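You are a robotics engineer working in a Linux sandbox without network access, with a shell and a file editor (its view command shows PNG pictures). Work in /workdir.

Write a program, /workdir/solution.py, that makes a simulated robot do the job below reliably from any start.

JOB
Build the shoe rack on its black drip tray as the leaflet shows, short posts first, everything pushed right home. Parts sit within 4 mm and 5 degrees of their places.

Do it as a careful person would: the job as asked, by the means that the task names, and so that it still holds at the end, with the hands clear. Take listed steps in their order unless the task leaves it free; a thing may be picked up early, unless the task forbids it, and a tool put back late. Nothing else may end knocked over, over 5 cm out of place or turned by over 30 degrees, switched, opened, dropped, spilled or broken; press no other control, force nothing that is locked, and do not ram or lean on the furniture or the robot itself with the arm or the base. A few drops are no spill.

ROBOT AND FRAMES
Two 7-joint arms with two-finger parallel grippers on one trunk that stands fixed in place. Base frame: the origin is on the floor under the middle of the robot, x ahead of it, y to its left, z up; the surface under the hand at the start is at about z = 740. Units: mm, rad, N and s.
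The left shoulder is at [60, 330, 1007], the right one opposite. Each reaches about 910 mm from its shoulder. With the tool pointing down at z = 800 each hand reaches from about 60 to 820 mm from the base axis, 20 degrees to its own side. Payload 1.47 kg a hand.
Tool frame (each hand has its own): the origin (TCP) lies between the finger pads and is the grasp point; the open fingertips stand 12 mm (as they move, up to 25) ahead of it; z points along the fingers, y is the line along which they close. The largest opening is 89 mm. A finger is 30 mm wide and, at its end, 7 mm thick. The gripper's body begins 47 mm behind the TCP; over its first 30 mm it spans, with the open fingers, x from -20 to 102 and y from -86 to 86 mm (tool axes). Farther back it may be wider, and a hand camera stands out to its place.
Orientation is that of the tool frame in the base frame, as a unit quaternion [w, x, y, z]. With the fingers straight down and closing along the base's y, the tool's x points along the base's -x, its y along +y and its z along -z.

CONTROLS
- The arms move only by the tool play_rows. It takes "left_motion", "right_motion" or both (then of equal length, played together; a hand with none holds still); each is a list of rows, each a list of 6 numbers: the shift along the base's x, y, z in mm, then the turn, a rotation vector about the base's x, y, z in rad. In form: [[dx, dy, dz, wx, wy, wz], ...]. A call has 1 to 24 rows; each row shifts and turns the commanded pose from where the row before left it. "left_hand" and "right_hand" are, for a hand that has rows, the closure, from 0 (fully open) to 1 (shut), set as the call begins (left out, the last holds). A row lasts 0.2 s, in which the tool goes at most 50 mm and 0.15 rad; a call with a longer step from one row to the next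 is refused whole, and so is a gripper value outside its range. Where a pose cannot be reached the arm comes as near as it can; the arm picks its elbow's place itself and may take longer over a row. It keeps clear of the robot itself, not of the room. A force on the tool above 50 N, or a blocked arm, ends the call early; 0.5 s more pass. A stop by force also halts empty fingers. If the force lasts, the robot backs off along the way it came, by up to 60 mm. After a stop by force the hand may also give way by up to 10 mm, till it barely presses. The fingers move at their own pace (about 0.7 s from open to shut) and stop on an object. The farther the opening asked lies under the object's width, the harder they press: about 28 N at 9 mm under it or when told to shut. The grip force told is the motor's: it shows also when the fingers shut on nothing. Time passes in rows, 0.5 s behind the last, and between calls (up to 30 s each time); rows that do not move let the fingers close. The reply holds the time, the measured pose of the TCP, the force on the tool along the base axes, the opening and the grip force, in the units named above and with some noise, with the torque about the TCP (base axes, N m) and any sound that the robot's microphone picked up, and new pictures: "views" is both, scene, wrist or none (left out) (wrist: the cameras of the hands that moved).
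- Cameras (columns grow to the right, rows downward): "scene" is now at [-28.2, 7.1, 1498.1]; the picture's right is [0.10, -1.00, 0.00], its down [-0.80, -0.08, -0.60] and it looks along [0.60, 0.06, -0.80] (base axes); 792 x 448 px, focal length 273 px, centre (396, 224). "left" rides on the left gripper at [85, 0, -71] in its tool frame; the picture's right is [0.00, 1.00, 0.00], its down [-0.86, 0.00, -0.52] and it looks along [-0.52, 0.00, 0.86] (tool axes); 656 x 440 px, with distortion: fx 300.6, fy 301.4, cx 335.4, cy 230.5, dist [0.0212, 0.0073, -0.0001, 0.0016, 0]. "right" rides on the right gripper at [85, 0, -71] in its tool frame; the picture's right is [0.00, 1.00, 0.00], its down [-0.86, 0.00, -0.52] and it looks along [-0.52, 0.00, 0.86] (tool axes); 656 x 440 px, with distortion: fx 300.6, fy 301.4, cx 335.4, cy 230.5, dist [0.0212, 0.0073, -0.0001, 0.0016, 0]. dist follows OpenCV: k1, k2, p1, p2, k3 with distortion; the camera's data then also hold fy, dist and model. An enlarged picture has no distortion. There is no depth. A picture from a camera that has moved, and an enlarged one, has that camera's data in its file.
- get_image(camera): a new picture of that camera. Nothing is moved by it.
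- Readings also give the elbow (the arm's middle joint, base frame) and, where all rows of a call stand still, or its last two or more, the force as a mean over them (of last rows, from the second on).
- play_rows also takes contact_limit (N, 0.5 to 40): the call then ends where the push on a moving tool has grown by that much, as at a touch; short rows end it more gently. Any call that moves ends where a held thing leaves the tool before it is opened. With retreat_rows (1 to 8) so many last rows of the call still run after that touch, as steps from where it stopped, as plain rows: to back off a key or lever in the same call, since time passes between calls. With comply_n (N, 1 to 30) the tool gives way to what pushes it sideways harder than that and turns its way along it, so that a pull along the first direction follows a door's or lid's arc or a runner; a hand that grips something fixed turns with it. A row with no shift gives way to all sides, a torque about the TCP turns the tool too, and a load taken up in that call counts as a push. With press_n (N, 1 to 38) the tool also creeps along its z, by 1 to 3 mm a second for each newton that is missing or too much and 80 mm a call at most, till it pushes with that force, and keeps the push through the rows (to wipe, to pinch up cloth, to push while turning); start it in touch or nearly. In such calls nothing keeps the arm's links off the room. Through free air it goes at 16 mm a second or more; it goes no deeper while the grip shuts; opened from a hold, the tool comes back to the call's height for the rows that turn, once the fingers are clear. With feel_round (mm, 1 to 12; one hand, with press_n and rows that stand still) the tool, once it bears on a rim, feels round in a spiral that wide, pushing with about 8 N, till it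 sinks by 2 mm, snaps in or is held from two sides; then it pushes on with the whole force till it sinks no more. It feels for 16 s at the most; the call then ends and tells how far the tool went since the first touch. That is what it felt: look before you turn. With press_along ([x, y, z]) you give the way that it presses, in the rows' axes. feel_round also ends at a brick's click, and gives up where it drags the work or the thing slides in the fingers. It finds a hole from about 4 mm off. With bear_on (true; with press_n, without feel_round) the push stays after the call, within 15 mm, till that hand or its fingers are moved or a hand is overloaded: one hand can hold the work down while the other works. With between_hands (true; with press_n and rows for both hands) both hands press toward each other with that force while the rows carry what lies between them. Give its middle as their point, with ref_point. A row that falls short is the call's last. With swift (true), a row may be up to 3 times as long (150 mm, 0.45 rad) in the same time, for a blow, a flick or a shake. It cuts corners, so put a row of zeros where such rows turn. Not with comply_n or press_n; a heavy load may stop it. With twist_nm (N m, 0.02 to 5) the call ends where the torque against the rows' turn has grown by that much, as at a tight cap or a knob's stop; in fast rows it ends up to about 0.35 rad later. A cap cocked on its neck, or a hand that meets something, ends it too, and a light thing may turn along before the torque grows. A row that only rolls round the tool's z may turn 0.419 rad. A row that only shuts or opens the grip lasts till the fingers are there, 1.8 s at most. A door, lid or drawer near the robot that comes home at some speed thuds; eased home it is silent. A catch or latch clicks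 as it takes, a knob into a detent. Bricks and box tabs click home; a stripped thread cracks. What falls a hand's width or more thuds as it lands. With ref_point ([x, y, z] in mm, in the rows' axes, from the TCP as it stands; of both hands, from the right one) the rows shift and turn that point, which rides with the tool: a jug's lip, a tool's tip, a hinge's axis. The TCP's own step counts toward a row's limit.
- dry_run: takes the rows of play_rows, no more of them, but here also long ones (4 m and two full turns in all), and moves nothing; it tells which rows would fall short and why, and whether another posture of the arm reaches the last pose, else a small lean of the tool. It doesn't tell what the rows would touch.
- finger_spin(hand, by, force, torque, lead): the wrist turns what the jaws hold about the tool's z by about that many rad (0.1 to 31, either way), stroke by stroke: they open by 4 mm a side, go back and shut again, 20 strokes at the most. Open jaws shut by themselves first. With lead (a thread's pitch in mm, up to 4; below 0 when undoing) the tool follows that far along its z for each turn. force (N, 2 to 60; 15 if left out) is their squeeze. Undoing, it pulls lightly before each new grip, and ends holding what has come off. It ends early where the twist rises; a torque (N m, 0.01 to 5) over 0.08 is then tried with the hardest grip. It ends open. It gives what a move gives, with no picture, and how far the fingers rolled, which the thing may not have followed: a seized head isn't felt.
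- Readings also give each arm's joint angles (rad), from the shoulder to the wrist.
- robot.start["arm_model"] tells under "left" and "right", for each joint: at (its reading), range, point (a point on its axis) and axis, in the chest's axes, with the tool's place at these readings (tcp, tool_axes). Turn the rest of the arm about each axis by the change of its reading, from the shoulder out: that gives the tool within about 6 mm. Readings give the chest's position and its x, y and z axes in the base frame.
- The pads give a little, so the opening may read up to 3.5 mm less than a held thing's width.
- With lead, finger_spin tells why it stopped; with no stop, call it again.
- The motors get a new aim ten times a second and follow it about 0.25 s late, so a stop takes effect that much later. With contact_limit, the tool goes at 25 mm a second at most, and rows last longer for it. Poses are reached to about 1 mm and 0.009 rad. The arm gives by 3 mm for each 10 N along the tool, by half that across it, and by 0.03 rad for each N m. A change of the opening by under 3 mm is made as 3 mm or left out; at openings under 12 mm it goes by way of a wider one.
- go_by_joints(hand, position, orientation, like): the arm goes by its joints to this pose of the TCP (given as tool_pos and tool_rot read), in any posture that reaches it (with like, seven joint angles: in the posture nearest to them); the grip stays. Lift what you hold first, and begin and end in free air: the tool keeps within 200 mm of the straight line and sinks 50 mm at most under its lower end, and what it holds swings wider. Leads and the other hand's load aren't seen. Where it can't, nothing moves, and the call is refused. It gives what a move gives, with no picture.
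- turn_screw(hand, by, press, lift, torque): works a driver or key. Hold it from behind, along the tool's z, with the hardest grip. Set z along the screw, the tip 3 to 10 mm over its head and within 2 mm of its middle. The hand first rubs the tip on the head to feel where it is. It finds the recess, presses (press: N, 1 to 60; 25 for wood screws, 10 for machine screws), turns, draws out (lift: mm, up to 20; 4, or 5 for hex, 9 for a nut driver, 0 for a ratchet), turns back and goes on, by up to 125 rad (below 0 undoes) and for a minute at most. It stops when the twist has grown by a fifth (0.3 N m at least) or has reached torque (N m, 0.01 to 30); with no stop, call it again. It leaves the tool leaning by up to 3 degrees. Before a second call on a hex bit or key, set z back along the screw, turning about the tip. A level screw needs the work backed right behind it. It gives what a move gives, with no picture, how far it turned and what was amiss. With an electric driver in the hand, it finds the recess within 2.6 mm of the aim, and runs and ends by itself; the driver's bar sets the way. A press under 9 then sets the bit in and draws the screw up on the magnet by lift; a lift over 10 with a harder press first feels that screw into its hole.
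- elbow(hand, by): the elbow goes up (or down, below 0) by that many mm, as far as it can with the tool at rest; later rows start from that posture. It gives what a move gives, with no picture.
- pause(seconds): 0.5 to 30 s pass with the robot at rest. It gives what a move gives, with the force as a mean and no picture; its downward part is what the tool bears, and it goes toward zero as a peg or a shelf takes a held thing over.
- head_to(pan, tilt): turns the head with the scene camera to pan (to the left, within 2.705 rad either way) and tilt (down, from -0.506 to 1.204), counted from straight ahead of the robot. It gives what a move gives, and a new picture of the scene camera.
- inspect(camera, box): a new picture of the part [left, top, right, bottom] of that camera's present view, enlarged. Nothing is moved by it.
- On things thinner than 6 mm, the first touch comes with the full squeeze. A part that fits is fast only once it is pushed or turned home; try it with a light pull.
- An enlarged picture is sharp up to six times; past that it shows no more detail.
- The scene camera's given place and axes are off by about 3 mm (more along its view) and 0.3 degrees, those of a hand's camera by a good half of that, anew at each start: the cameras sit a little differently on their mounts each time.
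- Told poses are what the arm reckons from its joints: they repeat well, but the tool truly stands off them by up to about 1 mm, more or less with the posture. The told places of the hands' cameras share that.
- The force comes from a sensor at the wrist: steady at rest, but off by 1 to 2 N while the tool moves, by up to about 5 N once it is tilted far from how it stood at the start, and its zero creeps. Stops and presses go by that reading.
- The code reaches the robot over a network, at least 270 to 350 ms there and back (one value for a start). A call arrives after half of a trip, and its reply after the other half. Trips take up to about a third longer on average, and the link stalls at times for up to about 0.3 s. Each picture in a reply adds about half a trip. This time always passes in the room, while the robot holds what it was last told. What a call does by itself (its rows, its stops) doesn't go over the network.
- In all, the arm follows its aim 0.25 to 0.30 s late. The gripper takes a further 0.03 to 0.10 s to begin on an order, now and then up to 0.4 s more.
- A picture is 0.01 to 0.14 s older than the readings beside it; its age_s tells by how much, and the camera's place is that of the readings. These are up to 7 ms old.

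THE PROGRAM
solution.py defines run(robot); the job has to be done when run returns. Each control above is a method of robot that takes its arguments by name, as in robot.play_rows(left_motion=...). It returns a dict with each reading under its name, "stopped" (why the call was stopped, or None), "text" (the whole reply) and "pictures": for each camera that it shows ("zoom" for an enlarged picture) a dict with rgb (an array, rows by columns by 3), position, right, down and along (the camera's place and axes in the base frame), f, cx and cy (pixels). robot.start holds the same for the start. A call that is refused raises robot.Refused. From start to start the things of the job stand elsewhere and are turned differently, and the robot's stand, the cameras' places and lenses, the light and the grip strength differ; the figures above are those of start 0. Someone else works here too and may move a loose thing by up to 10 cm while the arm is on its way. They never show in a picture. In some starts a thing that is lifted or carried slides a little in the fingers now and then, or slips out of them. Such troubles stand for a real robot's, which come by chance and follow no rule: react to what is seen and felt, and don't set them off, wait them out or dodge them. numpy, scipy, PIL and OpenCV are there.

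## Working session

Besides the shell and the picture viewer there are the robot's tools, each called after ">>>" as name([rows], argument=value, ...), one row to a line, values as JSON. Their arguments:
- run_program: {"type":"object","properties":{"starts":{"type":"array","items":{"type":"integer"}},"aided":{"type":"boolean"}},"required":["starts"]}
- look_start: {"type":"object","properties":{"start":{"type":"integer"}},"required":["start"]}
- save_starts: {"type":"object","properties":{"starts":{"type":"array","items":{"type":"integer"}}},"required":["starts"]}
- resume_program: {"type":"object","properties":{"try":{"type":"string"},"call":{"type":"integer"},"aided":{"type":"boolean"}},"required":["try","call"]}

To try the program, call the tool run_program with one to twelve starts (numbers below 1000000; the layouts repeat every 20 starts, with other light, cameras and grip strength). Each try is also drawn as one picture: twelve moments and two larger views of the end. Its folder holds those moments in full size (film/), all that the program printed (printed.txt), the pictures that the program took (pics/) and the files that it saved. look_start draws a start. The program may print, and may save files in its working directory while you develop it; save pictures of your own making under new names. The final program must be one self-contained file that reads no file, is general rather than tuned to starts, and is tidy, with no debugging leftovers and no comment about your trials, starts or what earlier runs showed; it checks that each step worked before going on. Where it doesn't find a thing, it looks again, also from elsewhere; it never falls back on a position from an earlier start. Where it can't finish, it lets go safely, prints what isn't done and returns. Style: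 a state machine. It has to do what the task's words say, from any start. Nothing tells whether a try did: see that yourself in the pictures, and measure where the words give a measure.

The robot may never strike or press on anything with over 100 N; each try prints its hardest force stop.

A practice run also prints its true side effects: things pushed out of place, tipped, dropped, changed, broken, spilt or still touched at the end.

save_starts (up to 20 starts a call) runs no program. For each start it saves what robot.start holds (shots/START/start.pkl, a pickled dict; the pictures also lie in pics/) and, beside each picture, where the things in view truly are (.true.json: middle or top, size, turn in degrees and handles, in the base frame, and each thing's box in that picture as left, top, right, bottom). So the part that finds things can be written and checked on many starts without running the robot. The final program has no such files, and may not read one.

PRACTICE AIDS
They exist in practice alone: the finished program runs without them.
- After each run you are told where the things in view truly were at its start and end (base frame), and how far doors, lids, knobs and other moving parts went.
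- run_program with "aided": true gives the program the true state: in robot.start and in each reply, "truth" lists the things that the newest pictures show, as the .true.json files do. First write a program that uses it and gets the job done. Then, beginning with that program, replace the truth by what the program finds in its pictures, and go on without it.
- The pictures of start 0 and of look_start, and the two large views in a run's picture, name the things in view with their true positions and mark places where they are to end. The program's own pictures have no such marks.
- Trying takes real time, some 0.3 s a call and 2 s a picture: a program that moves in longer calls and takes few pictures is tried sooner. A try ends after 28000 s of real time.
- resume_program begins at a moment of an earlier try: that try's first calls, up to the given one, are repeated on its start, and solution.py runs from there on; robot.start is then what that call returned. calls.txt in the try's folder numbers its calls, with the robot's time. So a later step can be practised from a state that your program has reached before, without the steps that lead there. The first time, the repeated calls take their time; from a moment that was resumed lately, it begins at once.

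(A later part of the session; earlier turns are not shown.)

View /workdir/tmp/m0.png

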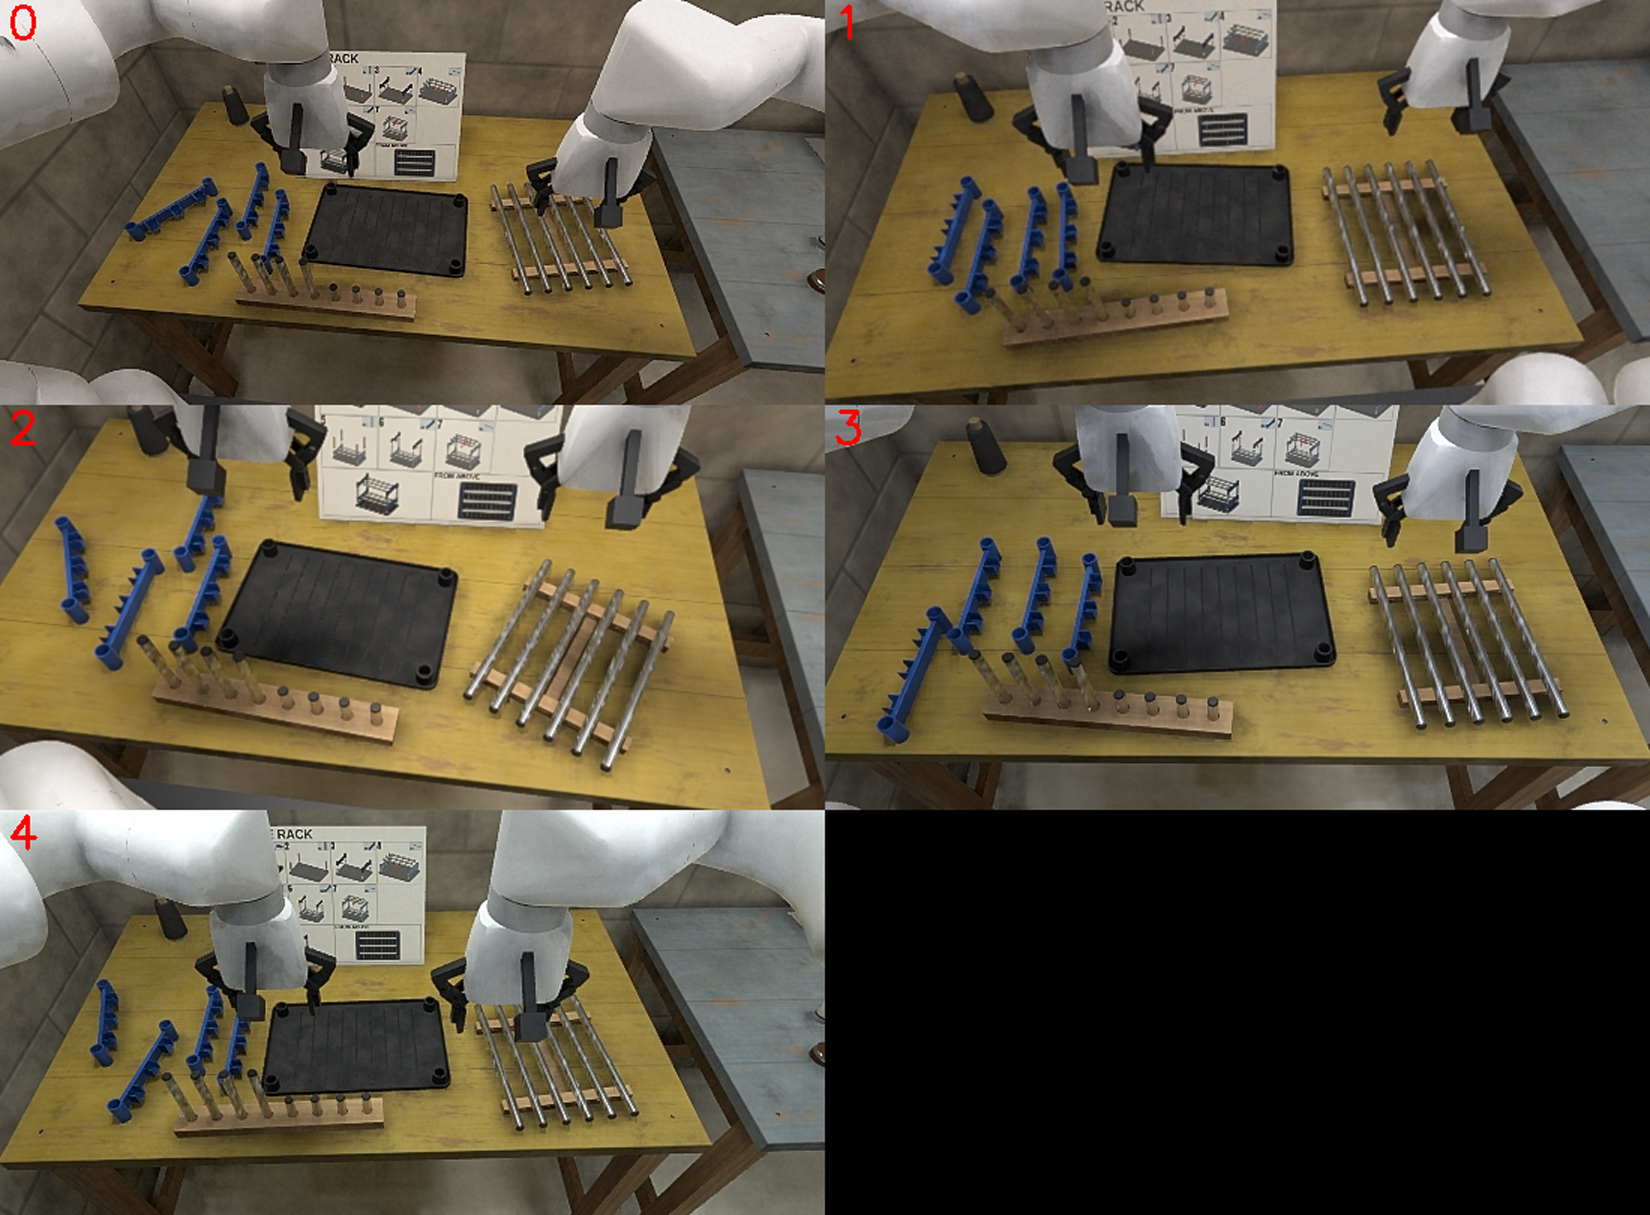

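View /workdir/tmp/m3.png

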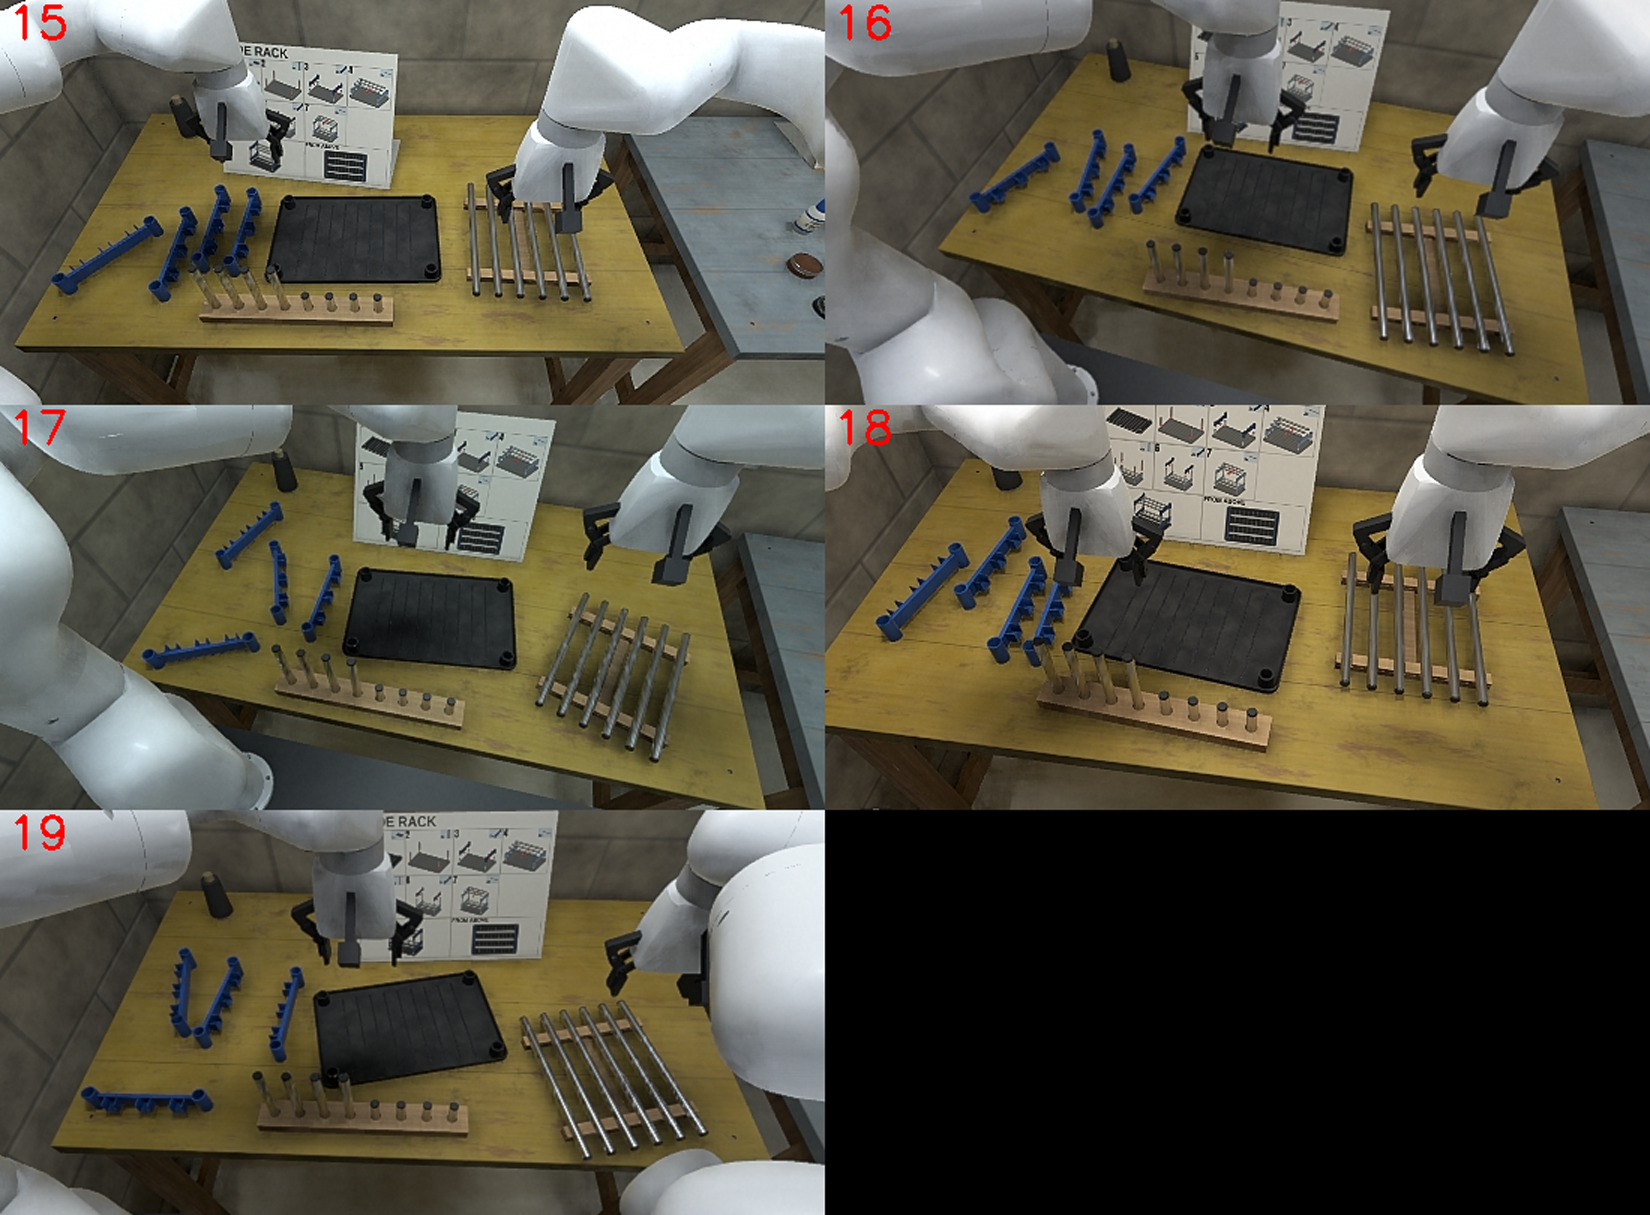

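View /workdir/tmp/m1.png

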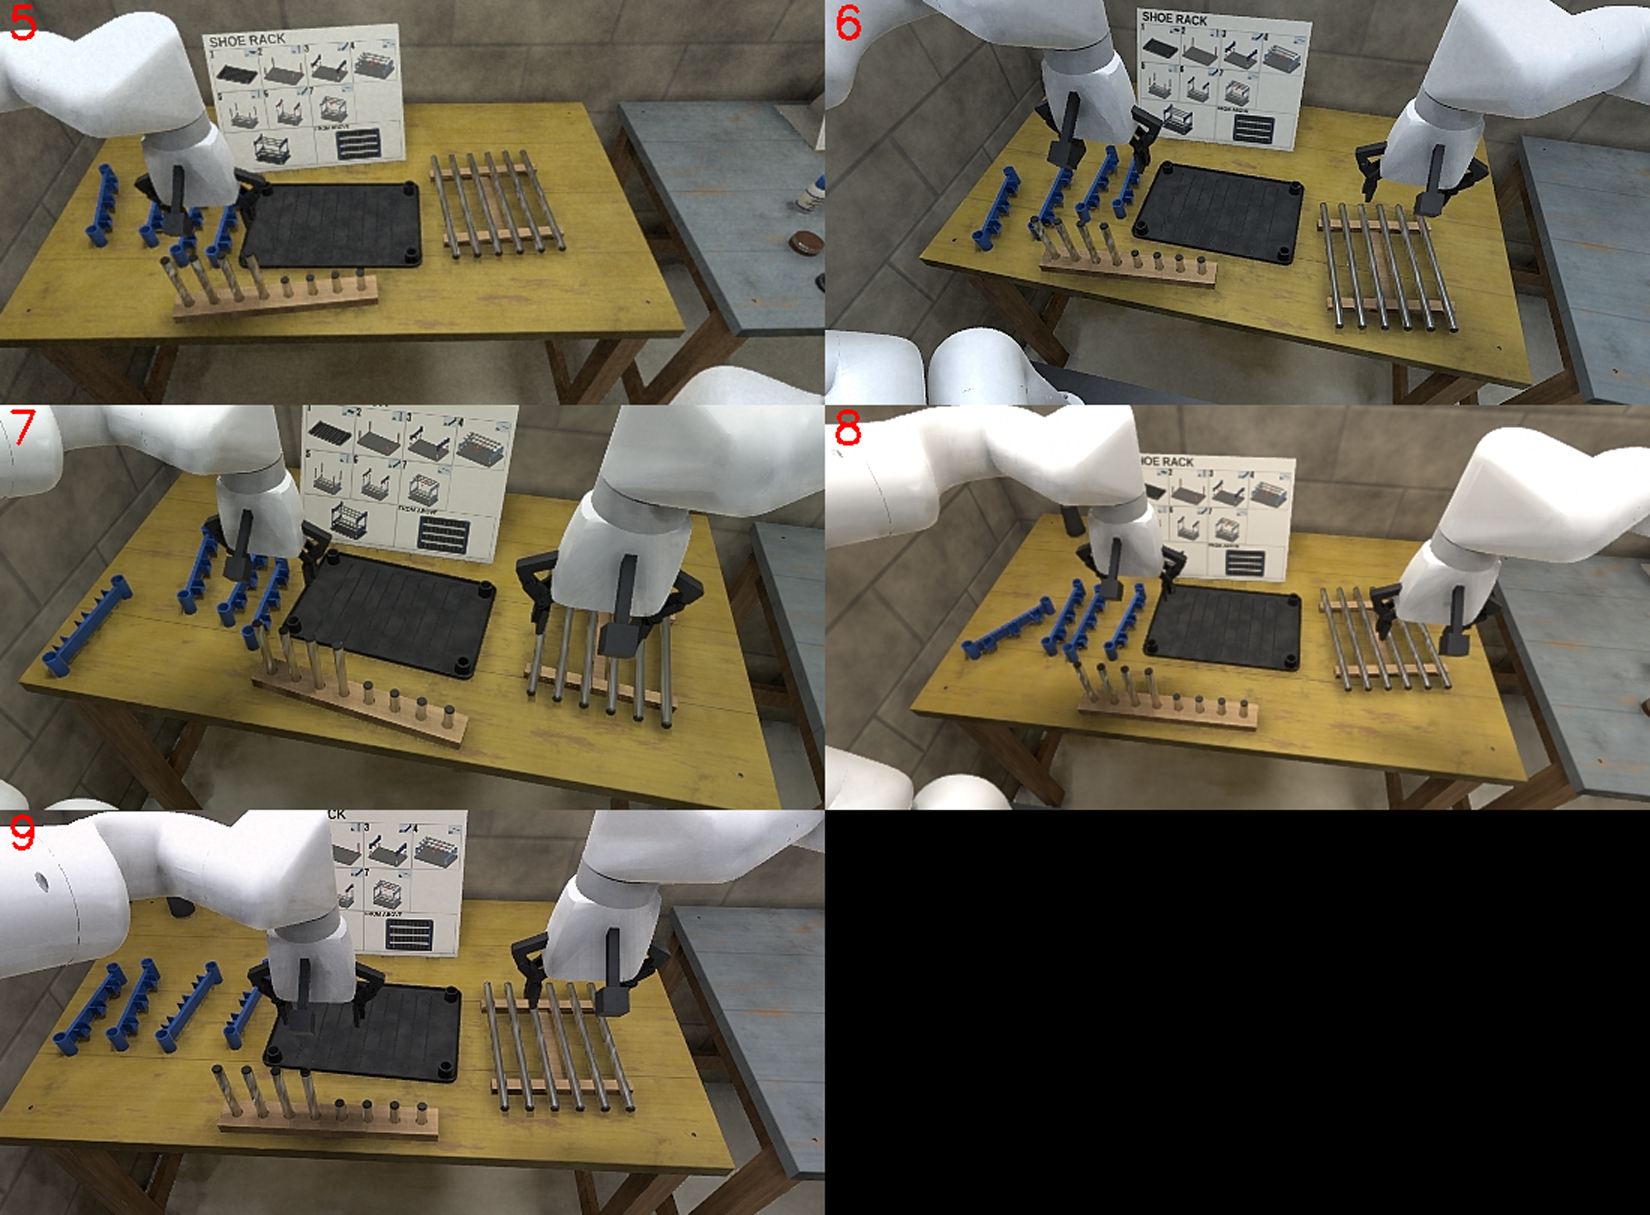

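View /workdir/tmp/m2.png

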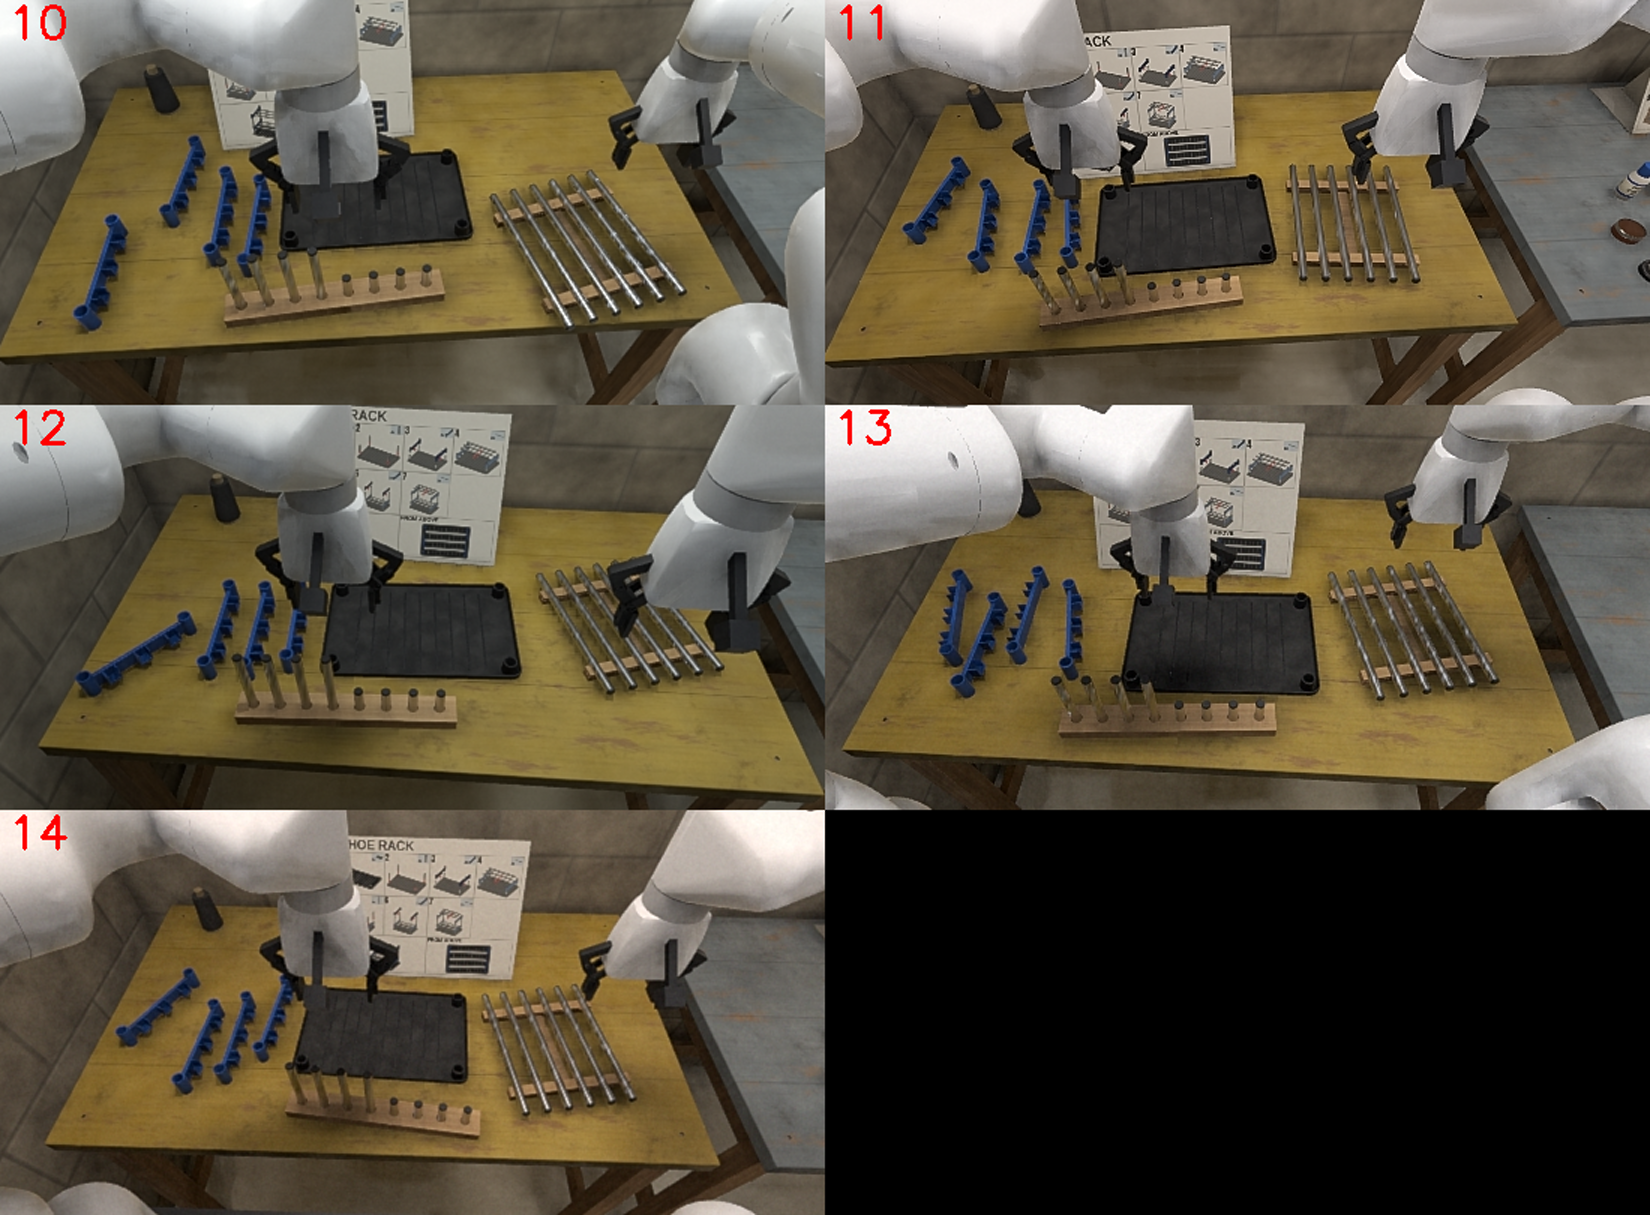

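```bash
cd /workdir; cat > solution.py <<'E'
import numpy as np, json
from scipy.spatial.transform import Rotation as Rot

def R_of(q): return Rot.from_quat([q[1],q[2],q[3],q[0]])
def run(robot):
    st={'r':robot.start}
    def move(h,p,yaw=0,views=None):
        r=st['r']
        d=np.array(p,float)-np.array(r[h+'_tool_pos'])
        Rt=Rot.from_euler('z',yaw,degrees=True)*R_of([0,0,1,0])
        w=(Rt*R_of(r[h+'_tool_rot']).inv()).as_rotvec()
        n=int(max(np.linalg.norm(d)/40,np.linalg.norm(w)/0.14))+1
        kw={h+'_motion':[[*(d/n),*(w/n)]]*n}
        if views: kw['views']=views
        st['r']=robot.play_rows(**kw)
        print(st['r']['text'])
        return st['r']
    print(json.dumps(robot.start.get('truth'))[:3000])
    move('left',[400,450,1080])
    move('right',[400,-400,1080],views='both')
    r=robot.inspect(camera='scene',box=[320,90,450,175])
    print(r['text']); print({k:v for k,v in r['pictures']['zoom'].items() if k!='rgb'}, r['pictures']['zoom']['rgb'].shape)
    robot.inspect(camera='scene',box=[205,160,345,260])
    robot.inspect(camera='scene',box=[320,170,460,260])
    robot.inspect(camera='scene',box=[270,215,420,285])
    robot.inspect(camera='scene',box=[440,170,570,270])
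    move('left',[500,100,1050],views='wrist')
    r=robot.inspect(camera='left',box=[180,220,490,440])
    print(r['text']); print({k:v for k,v in r['pictures']['zoom'].items() if k!='rgb'}, r['pictures']['zoom']['rgb'].shape)
    move('left',[535,351,950],views='wrist')
    move('left',[535,351,850],views='wrist')
    robot.inspect(camera='left',box=[220,100,450,330])
    move('left',[535,351,1000])
    move('left',[535,351,1000],yaw=-90)
    move('left',[535,321,860],yaw=-90,views='wrist')
    robot.inspect(camera='left',box=[120,100,550,330])
    move('left',[535,351,1000],yaw=-90)
    move('left',[535,351,1000],yaw=0)
    move('left',[535,351,1000],yaw=90)
    move('left',[535,351,860],yaw=90,views='wrist')
    robot.inspect(camera='left',box=[120,100,550,330])
    move('left',[535,351,1000],yaw=90)
    move('left',[535,351,1000],yaw=0)
    move('left',[670,254,850],yaw=0,views='wrist')
    robot.inspect(camera='left',box=[260,150,410,300])
    move('right',[470,-280,860],views='wrist')
    r=robot.inspect(camera='right',box=[180,20,490,260])
    print(json.dumps(r.get('truth')))
E
```

```text
(no output)
```

>>> run_program(starts=[0], aided=true)

```text
start 0: the program ran to its end; ended at 45 s after 27 calls; force stops 0; side effects: none; picture: runs/002_start0/film.png
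truly, at the start (base frame, mm): rack drip tray middle [579.0, 95.0, 754.0], turned -92.0 degrees; short post middle [371.0, 180.0, 775.0], turned -91.0 degrees; short post middle [370.0, 135.0, 775.0], turned -91.0 degrees; short post middle [369.0, 91.0, 775.0], turned -91.0 degrees; short post middle [368.0, 46.0, 775.0], turned -91.0 degrees; side rail middle [535.0, 351.0, 762.0], turned -86.0 degrees; side rail middle [624.0, 427.0, 762.0], turned -86.0 degrees; shelf tube middle [570.0, -181.0, 760.0], turned 11.0 degrees; shelf tube middle [579.0, -224.0, 760.0], turned 11.0 degrees; shelf tube middle [587.0, -266.0, 760.0], turned 11.0 degrees; long post middle [375.0, 358.0, 815.0], turned -91.0 degrees; long post middle [374.0, 313.0, 815.0], turned -91.0 degrees; long post middle [373.0, 269.0, 815.0], turned -91.0 degrees; long post middle [372.0, 224.0, 815.0], turned -91.0 degrees; side rail middle [494.0, 492.0, 762.0], turned -92.0 degrees; side rail middle [575.0, 609.0, 762.0], turned -128.0 degrees
truly, at the end (base frame, mm): rack drip tray middle [579.0, 95.0, 754.0], turned -92.0 degrees; short post middle [371.0, 180.0, 775.0], turned -91.0 degrees; short post middle [370.0, 135.0, 775.0], turned -91.0 degrees; short post middle [369.0, 91.0, 775.0], turned -91.0 degrees; short post middle [368.0, 46.0, 775.0], turned -91.0 degrees; side rail middle [535.0, 351.0, 762.0], turned -86.0 degrees; side rail middle [624.0, 427.0, 762.0], turned -86.0 degrees; shelf tube middle [570.0, -181.0, 760.0], turned 11.0 degrees; shelf tube middle [579.0, -224.0, 760.0], turned 11.0 degrees; shelf tube middle [587.0, -266.0, 760.0], turned 11.0 degrees; long post middle [375.0, 358.0, 815.0], turned -91.0 degrees; long post middle [374.0, 313.0, 815.0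], turned -91.0 degrees; long post middle [373.0, 269.0, 815.0], turned -91.0 degrees; long post middle [372.0, 224.0, 815.0], turned -91.0 degrees; side rail middle [494.0, 492.0, 762.0], turned -92.0 degrees; side rail middle [575.0, 609.0, 762.0], turned -128.0 degrees
.981, -2.47]
right_elbow: [132.0, -483.2, 1251.9]
right joints allow a turn about the tool's z of: [5.934, -0.698]
chest position: [0.0, 0.1, 1006.8]
chest axes: [[1.0, 0.0, -0.0001], [0.0, 1.0, 0.0], [0.0001, 0.0, 1.0]]
head pan, tilt: [0.096, 0.927]
[{"name": "rack drip tray", "centre": [579.0, 95.0, 754.0], "size": [365.0, 240.0, 28.0], "yaw": -92.0, "tilt": 0, "foot_top_z": [740.0, 768.0]}, {"name": "short post", "centre": [371.0, 180.0, 775.0], "size": [16.0, 16.0, 70.0], "yaw": -91.0, "tilt": 0, "foot_top_z": [740.0, 810.0]}, {"name": "short post", "centre": [370.0, 135.0, 775.0], "size": [16.0, 16.0, 70.0], "yaw": -91.0, "tilt": 0, "foot_top_z": [740.0, 810.0]}, {"name": "short post", "centre": [369.0, 91.0, 775.0], "size": [16.0, 16.0, 70.0], "yaw": -91.0, "tilt": 0, "foot_top_z": [740.0, 810.0]}, {"name": "short post", "centre": [368.0, 46.0, 775.0], "size": [16.0, 16.0, 70.0], "yaw": -91.0, "tilt": 0, "foot_top_z": [740.0, 810.0]}, {"name": "side rail", "centre": [535.0, 351.0, 762.0], "size": [35.0, 221.0, 44.0], "yaw": -86.0, "tilt": 0, "foot_top_z": [740.0, 784.0]}, {"name": "side rail", "centre": [624.0, 427.0, 762.0], "size": [35.0, 221.0, 44.0], "yaw": -86.0, "tilt": 0, "foot_top_z": [740.0, 784.0]}, {"name": "shelf tube", "centre": [570.0, -181.0, 760.0], "size": [310.0, 16.0, 16.0], "yaw": 11.0, "tilt": 9, "foot_top_z": [751.0, 769.0]}, {"name": "shelf tube", "centre": [579.0, -224.0, 760.0], "size": [310.0, 16.0, 16.0], "yaw": 11.0, "tilt": 9, "foot_top_z": [751.0, 769.0]}, {"name": "shelf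 tube", "centre": [587.0, -266.0, 760.0], "size": [310.0, 16.0, 16.0], "yaw": 11.0, "tilt": 9, "foot_top_z": [751.0, 769.0]}, {"name": "long post", "centre": [375.0, 358.0, 815.0], "size": [16.0, 16.0, 150.0], "yaw": -91.0, "tilt": 0, "foot_top_z": [740.0, 890.0]}, {"name": "long post", "centre": [374.0, 313.0, 815.0], "size": [16.0, 16.0, 150.0], "yaw": -91.0, "tilt": 0, "foot_top_z": [740.0, 890.0]}, {"name": "long post", "centre": [373.0, 269.0, 815.0], "size": [16.0, 16.0, 150.0], "yaw": -91.0, "tilt": 0, "foot_top_z": [740.0, 890.0]}, {"name": "long post", "centre": [372.0, 224.0, 815.0], "size": [16.0, 16.0, 150.0], "yaw": -91.0, "tilt": 0, "foot_top_z": [740.0, 890.0]}, {"name": "side rail", "centre": [494.0, 492.0, 762.0], "size": [35.0, 221.0, 44.0], "yaw": -92.0, "tilt": 0, "foot_top_z": [740.0, 784.0]}, {"name": "side rail", "centre": [575.0, 609.0, 762.0], "size": [35.0, 221.0, 44.0], "yaw": -128.0, "tilt": 0, "foot_top_z": [740.0, 784.0]}]
```

```bash
cd /workdir; ls runs/ runs/002_start0 runs/002_start0/*/; cat runs/002_start0/calls.txt | cut -c1-200; grep -n "zoom\|position'" runs/002_start0/printed.txt | cut -c1-600; sed -n 2,45p runs/002_start0/printed.txt | cut -c1-300
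```

```text
runs/:
002_start0

runs/002_start0:
calls.txt
film
film.png
pics
printed.txt
solution.py

runs/002_start0/film/:
00_0s.png
01_5s.png
02_12s.png
03_12s.png
04_17s.png
05_23s.png
06_28s.png
07_33s.png
08_39s.png
09_39s.png
10_44s.png
11_45s.png

runs/002_start0/pics/:
000_left.json
000_left.png
000_right.json
000_right.png
000_scene.json
000_scene.png
002_right.json
002_right.png
002_scene.json
002_scene.png
003_zoom.json
003_zoom.png
004_zoom.json
004_zoom.png
005_zoom.json
005_zoom.png
006_zoom.json
006_zoom.png
007_zoom.json
007_zoom.png
008_left.json
008_left.png
010_zoom.json
010_zoom.png
011_left.json
011_left.png
012_left.json
012_left.png
014_zoom.json
014_zoom.png
018_left.json
018_left.png
019_zoom.json
019_zoom.png
024_left.json
024_left.png
026_zoom.json
026_zoom.png
030_left.json
030_left.png
031_zoom.json
031_zoom.png
032_right.json
032_right.png
034_zoom.json
034_zoom.png
1 2.2 s play_rows
2 4.9 s play_rows
3 5.7 s inspect
4 6.3 s inspect
5 6.8 s inspect
6 7.4 s inspect
7 7.9 s inspect
8 11.9 s play_rows
9 12.4 s inspect
10 15.4 s play_rows
11 17.1 s play_rows
12 17.7 s inspect
13 19.8 s play_rows
14 23.0 s play_rows
15 24.1 s play_rows
16 24.7 s inspect
17 26.0 s play_rows
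18 28.1 s play_rows
19 31.4 s play_rows
20 33.2 s play_rows
21 33.8 s inspect
22 35.7 s play_rows
23 39.2 s play_rows
24 41.3 s play_rows
25 41.9 s inspect
26 44.4 s play_rows
27 44.9 s inspect
45:{'position': array([ -28.2,    7.1, 1498.1]), 'right': array([ 0.0964, -0.9953,  0.    ]), 'down': array([-0.7957, -0.077 , -0.6008]), 'along': array([ 0.598 ,  0.0579, -0.7994]), 'f': 1441.1, 'cx': 454.0, 'cy': 706.3, 'age_s': 0.045} (448, 792, 3)
68:{'position': array([ 416. ,  101.5, 1122.8]), 'right': array([-1.6e-03,  1.0e+00, -2.0e-04]), 'down': array([0.8558, 0.0015, 0.5172]), 'along': array([ 5.172e-01,  7.000e-04, -8.558e-01]), 'f': 614.5, 'cx': 329.5, 'cy': 21.4, 'age_s': 0.032} (444, 656, 3)
clock: 2.2
left_tool_pos: [400.4, 450.2, 1079.1]
left_tool_rot: [0.0, 0.0, 1.0, -0.002]
left_force: [0.3, -0.8, 0.2]
left_torque: [0.11, 0.04, 0.0]
left_finger_gap: 88.8
left_gripper_force: 0.1
left_joint angles: [0.735, -0.632, -0.775, 2.086, -0.422, 1.541, -3.061]
left_elbow: [-21.1, 453.1, 1266.1]
right_tool_pos: [412.0, -211.5, 1033.2]
right_tool_rot: [0.001, -0.001, 1.0, 0.0]
right_force: [0.0, -0.3, 0.1]
right_torque: [0.03, -0.01, 0.0]
right_finger_gap: 88.8
right_gripper_force: 0.1
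right_joint angles: [1.391, -0.602, -0.833, 2.19, -0.44, 1.4, -2.409]
right_elbow: [74.1, -471.9, 1267.9]
left joints allow a turn about the tool's z of: [0.873, -6.283]
chest position: [-0.1, 0.1, 1006.8]
chest axes: [[1.0, 0.0, 0.0], [0.0, 1.0, 0.0], [0.0, 0.0, 1.0]]
head pan, tilt: [0.096, 0.927]
clock: 4.9
left_tool_pos: [400.3, 449.8, 1079.2]
left_tool_rot: [0.0, 0.0, 1.0, 0.0]
left_force: [0.1, -0.3, 0.3]
left_torque: [0.04, 0.01, 0.0]
left_finger_gap: 88.8
left_gripper_force: 0.0
left_joint angles: [0.731, -0.63, -0.77, 2.087, -0.424, 1.541, -3.06]
left_elbow: [-21.1, 451.9, 1266.0]
right_tool_pos: [400.4, -399.2, 1080.0]
right_tool_rot: [0.001, -0.001, 1.0, 0.0]
right_force: [-0.2, 0.0, -0.2]
right_torque: [0.0, -0.03, 0.01]
right_finger_gap: 88.8
right_gripper_force: 0.1
right_joint angles: [1.14, -0.874, -0.84, 2.094, -0.613, 1.693, -2.709]
right_elbow: [11.1, -530.0, 1222.0]
right joints allow a turn about the tool's z of: [6.283, -1.047]
chest position: [-0.1, 0.1, 1006.8]
chest axes: [[1.0, 0.0, 0.0], [0.0, 1.0, 0.0], [0.0, 0.0, 1.0]]
head pan, tilt: [0.096, 0.927]
5.27 times; it has an f, cx and cy of its own
{'position': array([ -28.2,    7.1, 1498.1]), 'right': array([ 0.0964, -0.9953,  0.    ]), 'down': array([-0.7957, -0.077 , -0.6008]), 'along': array([ 0.598 ,  0.0579, -0.7994]), 'f': 1441.1, 'cx': 454.0, 'cy': 706.3, 'age_s': 0.045} (448, 792, 3)
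```

View /workdir/runs/002_start0/pics/003_zoom.png

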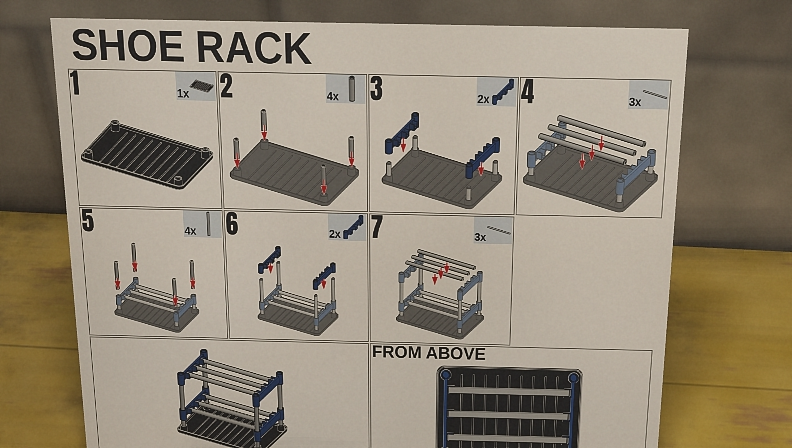

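View /workdir/runs/002_start0/pics/010_zoom.png

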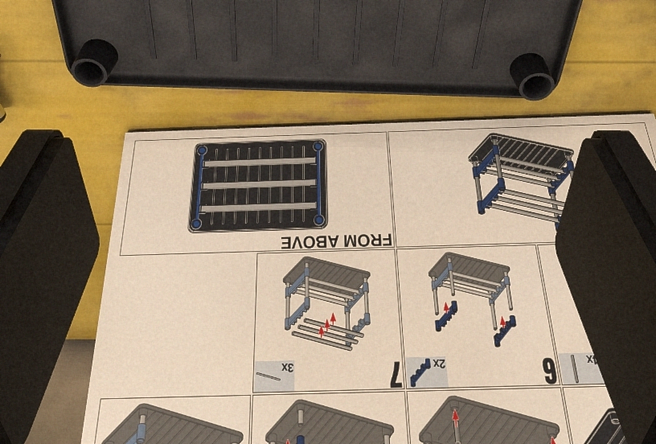

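```bash
cd /workdir; cat > mont.py <<'E'
import sys,cv2,numpy as np
def mont(files,out,cols=2,scale=1.0):
    ims=[cv2.imread(f) if isinstance(f,str) else f for f in files]
    H=max(i.shape[0] for i in ims);W=max(i.shape[1] for i in ims)
    o=[]
    for f,i in zip(files,ims):
        c=np.zeros((H,W,3),np.uint8);c[:i.shape[0],:i.shape[1]]=i
        if isinstance(f,str): cv2.putText(c,f.split('/')[-1][:-4],(4,14),0,.5,(0,0,255),1)
        o.append(c)
    while len(o)%cols:o.append(np.zeros_like(o[0]))
    m=np.vstack([np.hstack(o[k:k+cols]) for k in range(0,len(o),cols)])
    if scale!=1:m=cv2.resize(m,None,fx=scale,fy=scale,interpolation=cv2.INTER_AREA if scale<1 else cv2.INTER_CUBIC)
    cv2.imwrite(out,m)
if __name__=='__main__':
    mont(sys.argv[4:],sys.argv[1],int(sys.argv[2]),float(sys.argv[3]))
E
P=runs/002_start0/pics; python3 mont.py tmp/a.png 2 1 $P/004_zoom.png $P/005_zoom.png $P/006_zoom.png $P/007_zoom.png;  python3 mont.py tmp/b.png 2 1 $P/012_left.png $P/014_zoom.png $P/018_left.png $P/019_zoom.png $P/024_left.png $P/026_zoom.png;python3 mont.py tmp/c.png 2 1 $P/030_left.png $P/031_zoom.png $P/032_right.png $P/034_zoom.png
```

```text
(no output)
```

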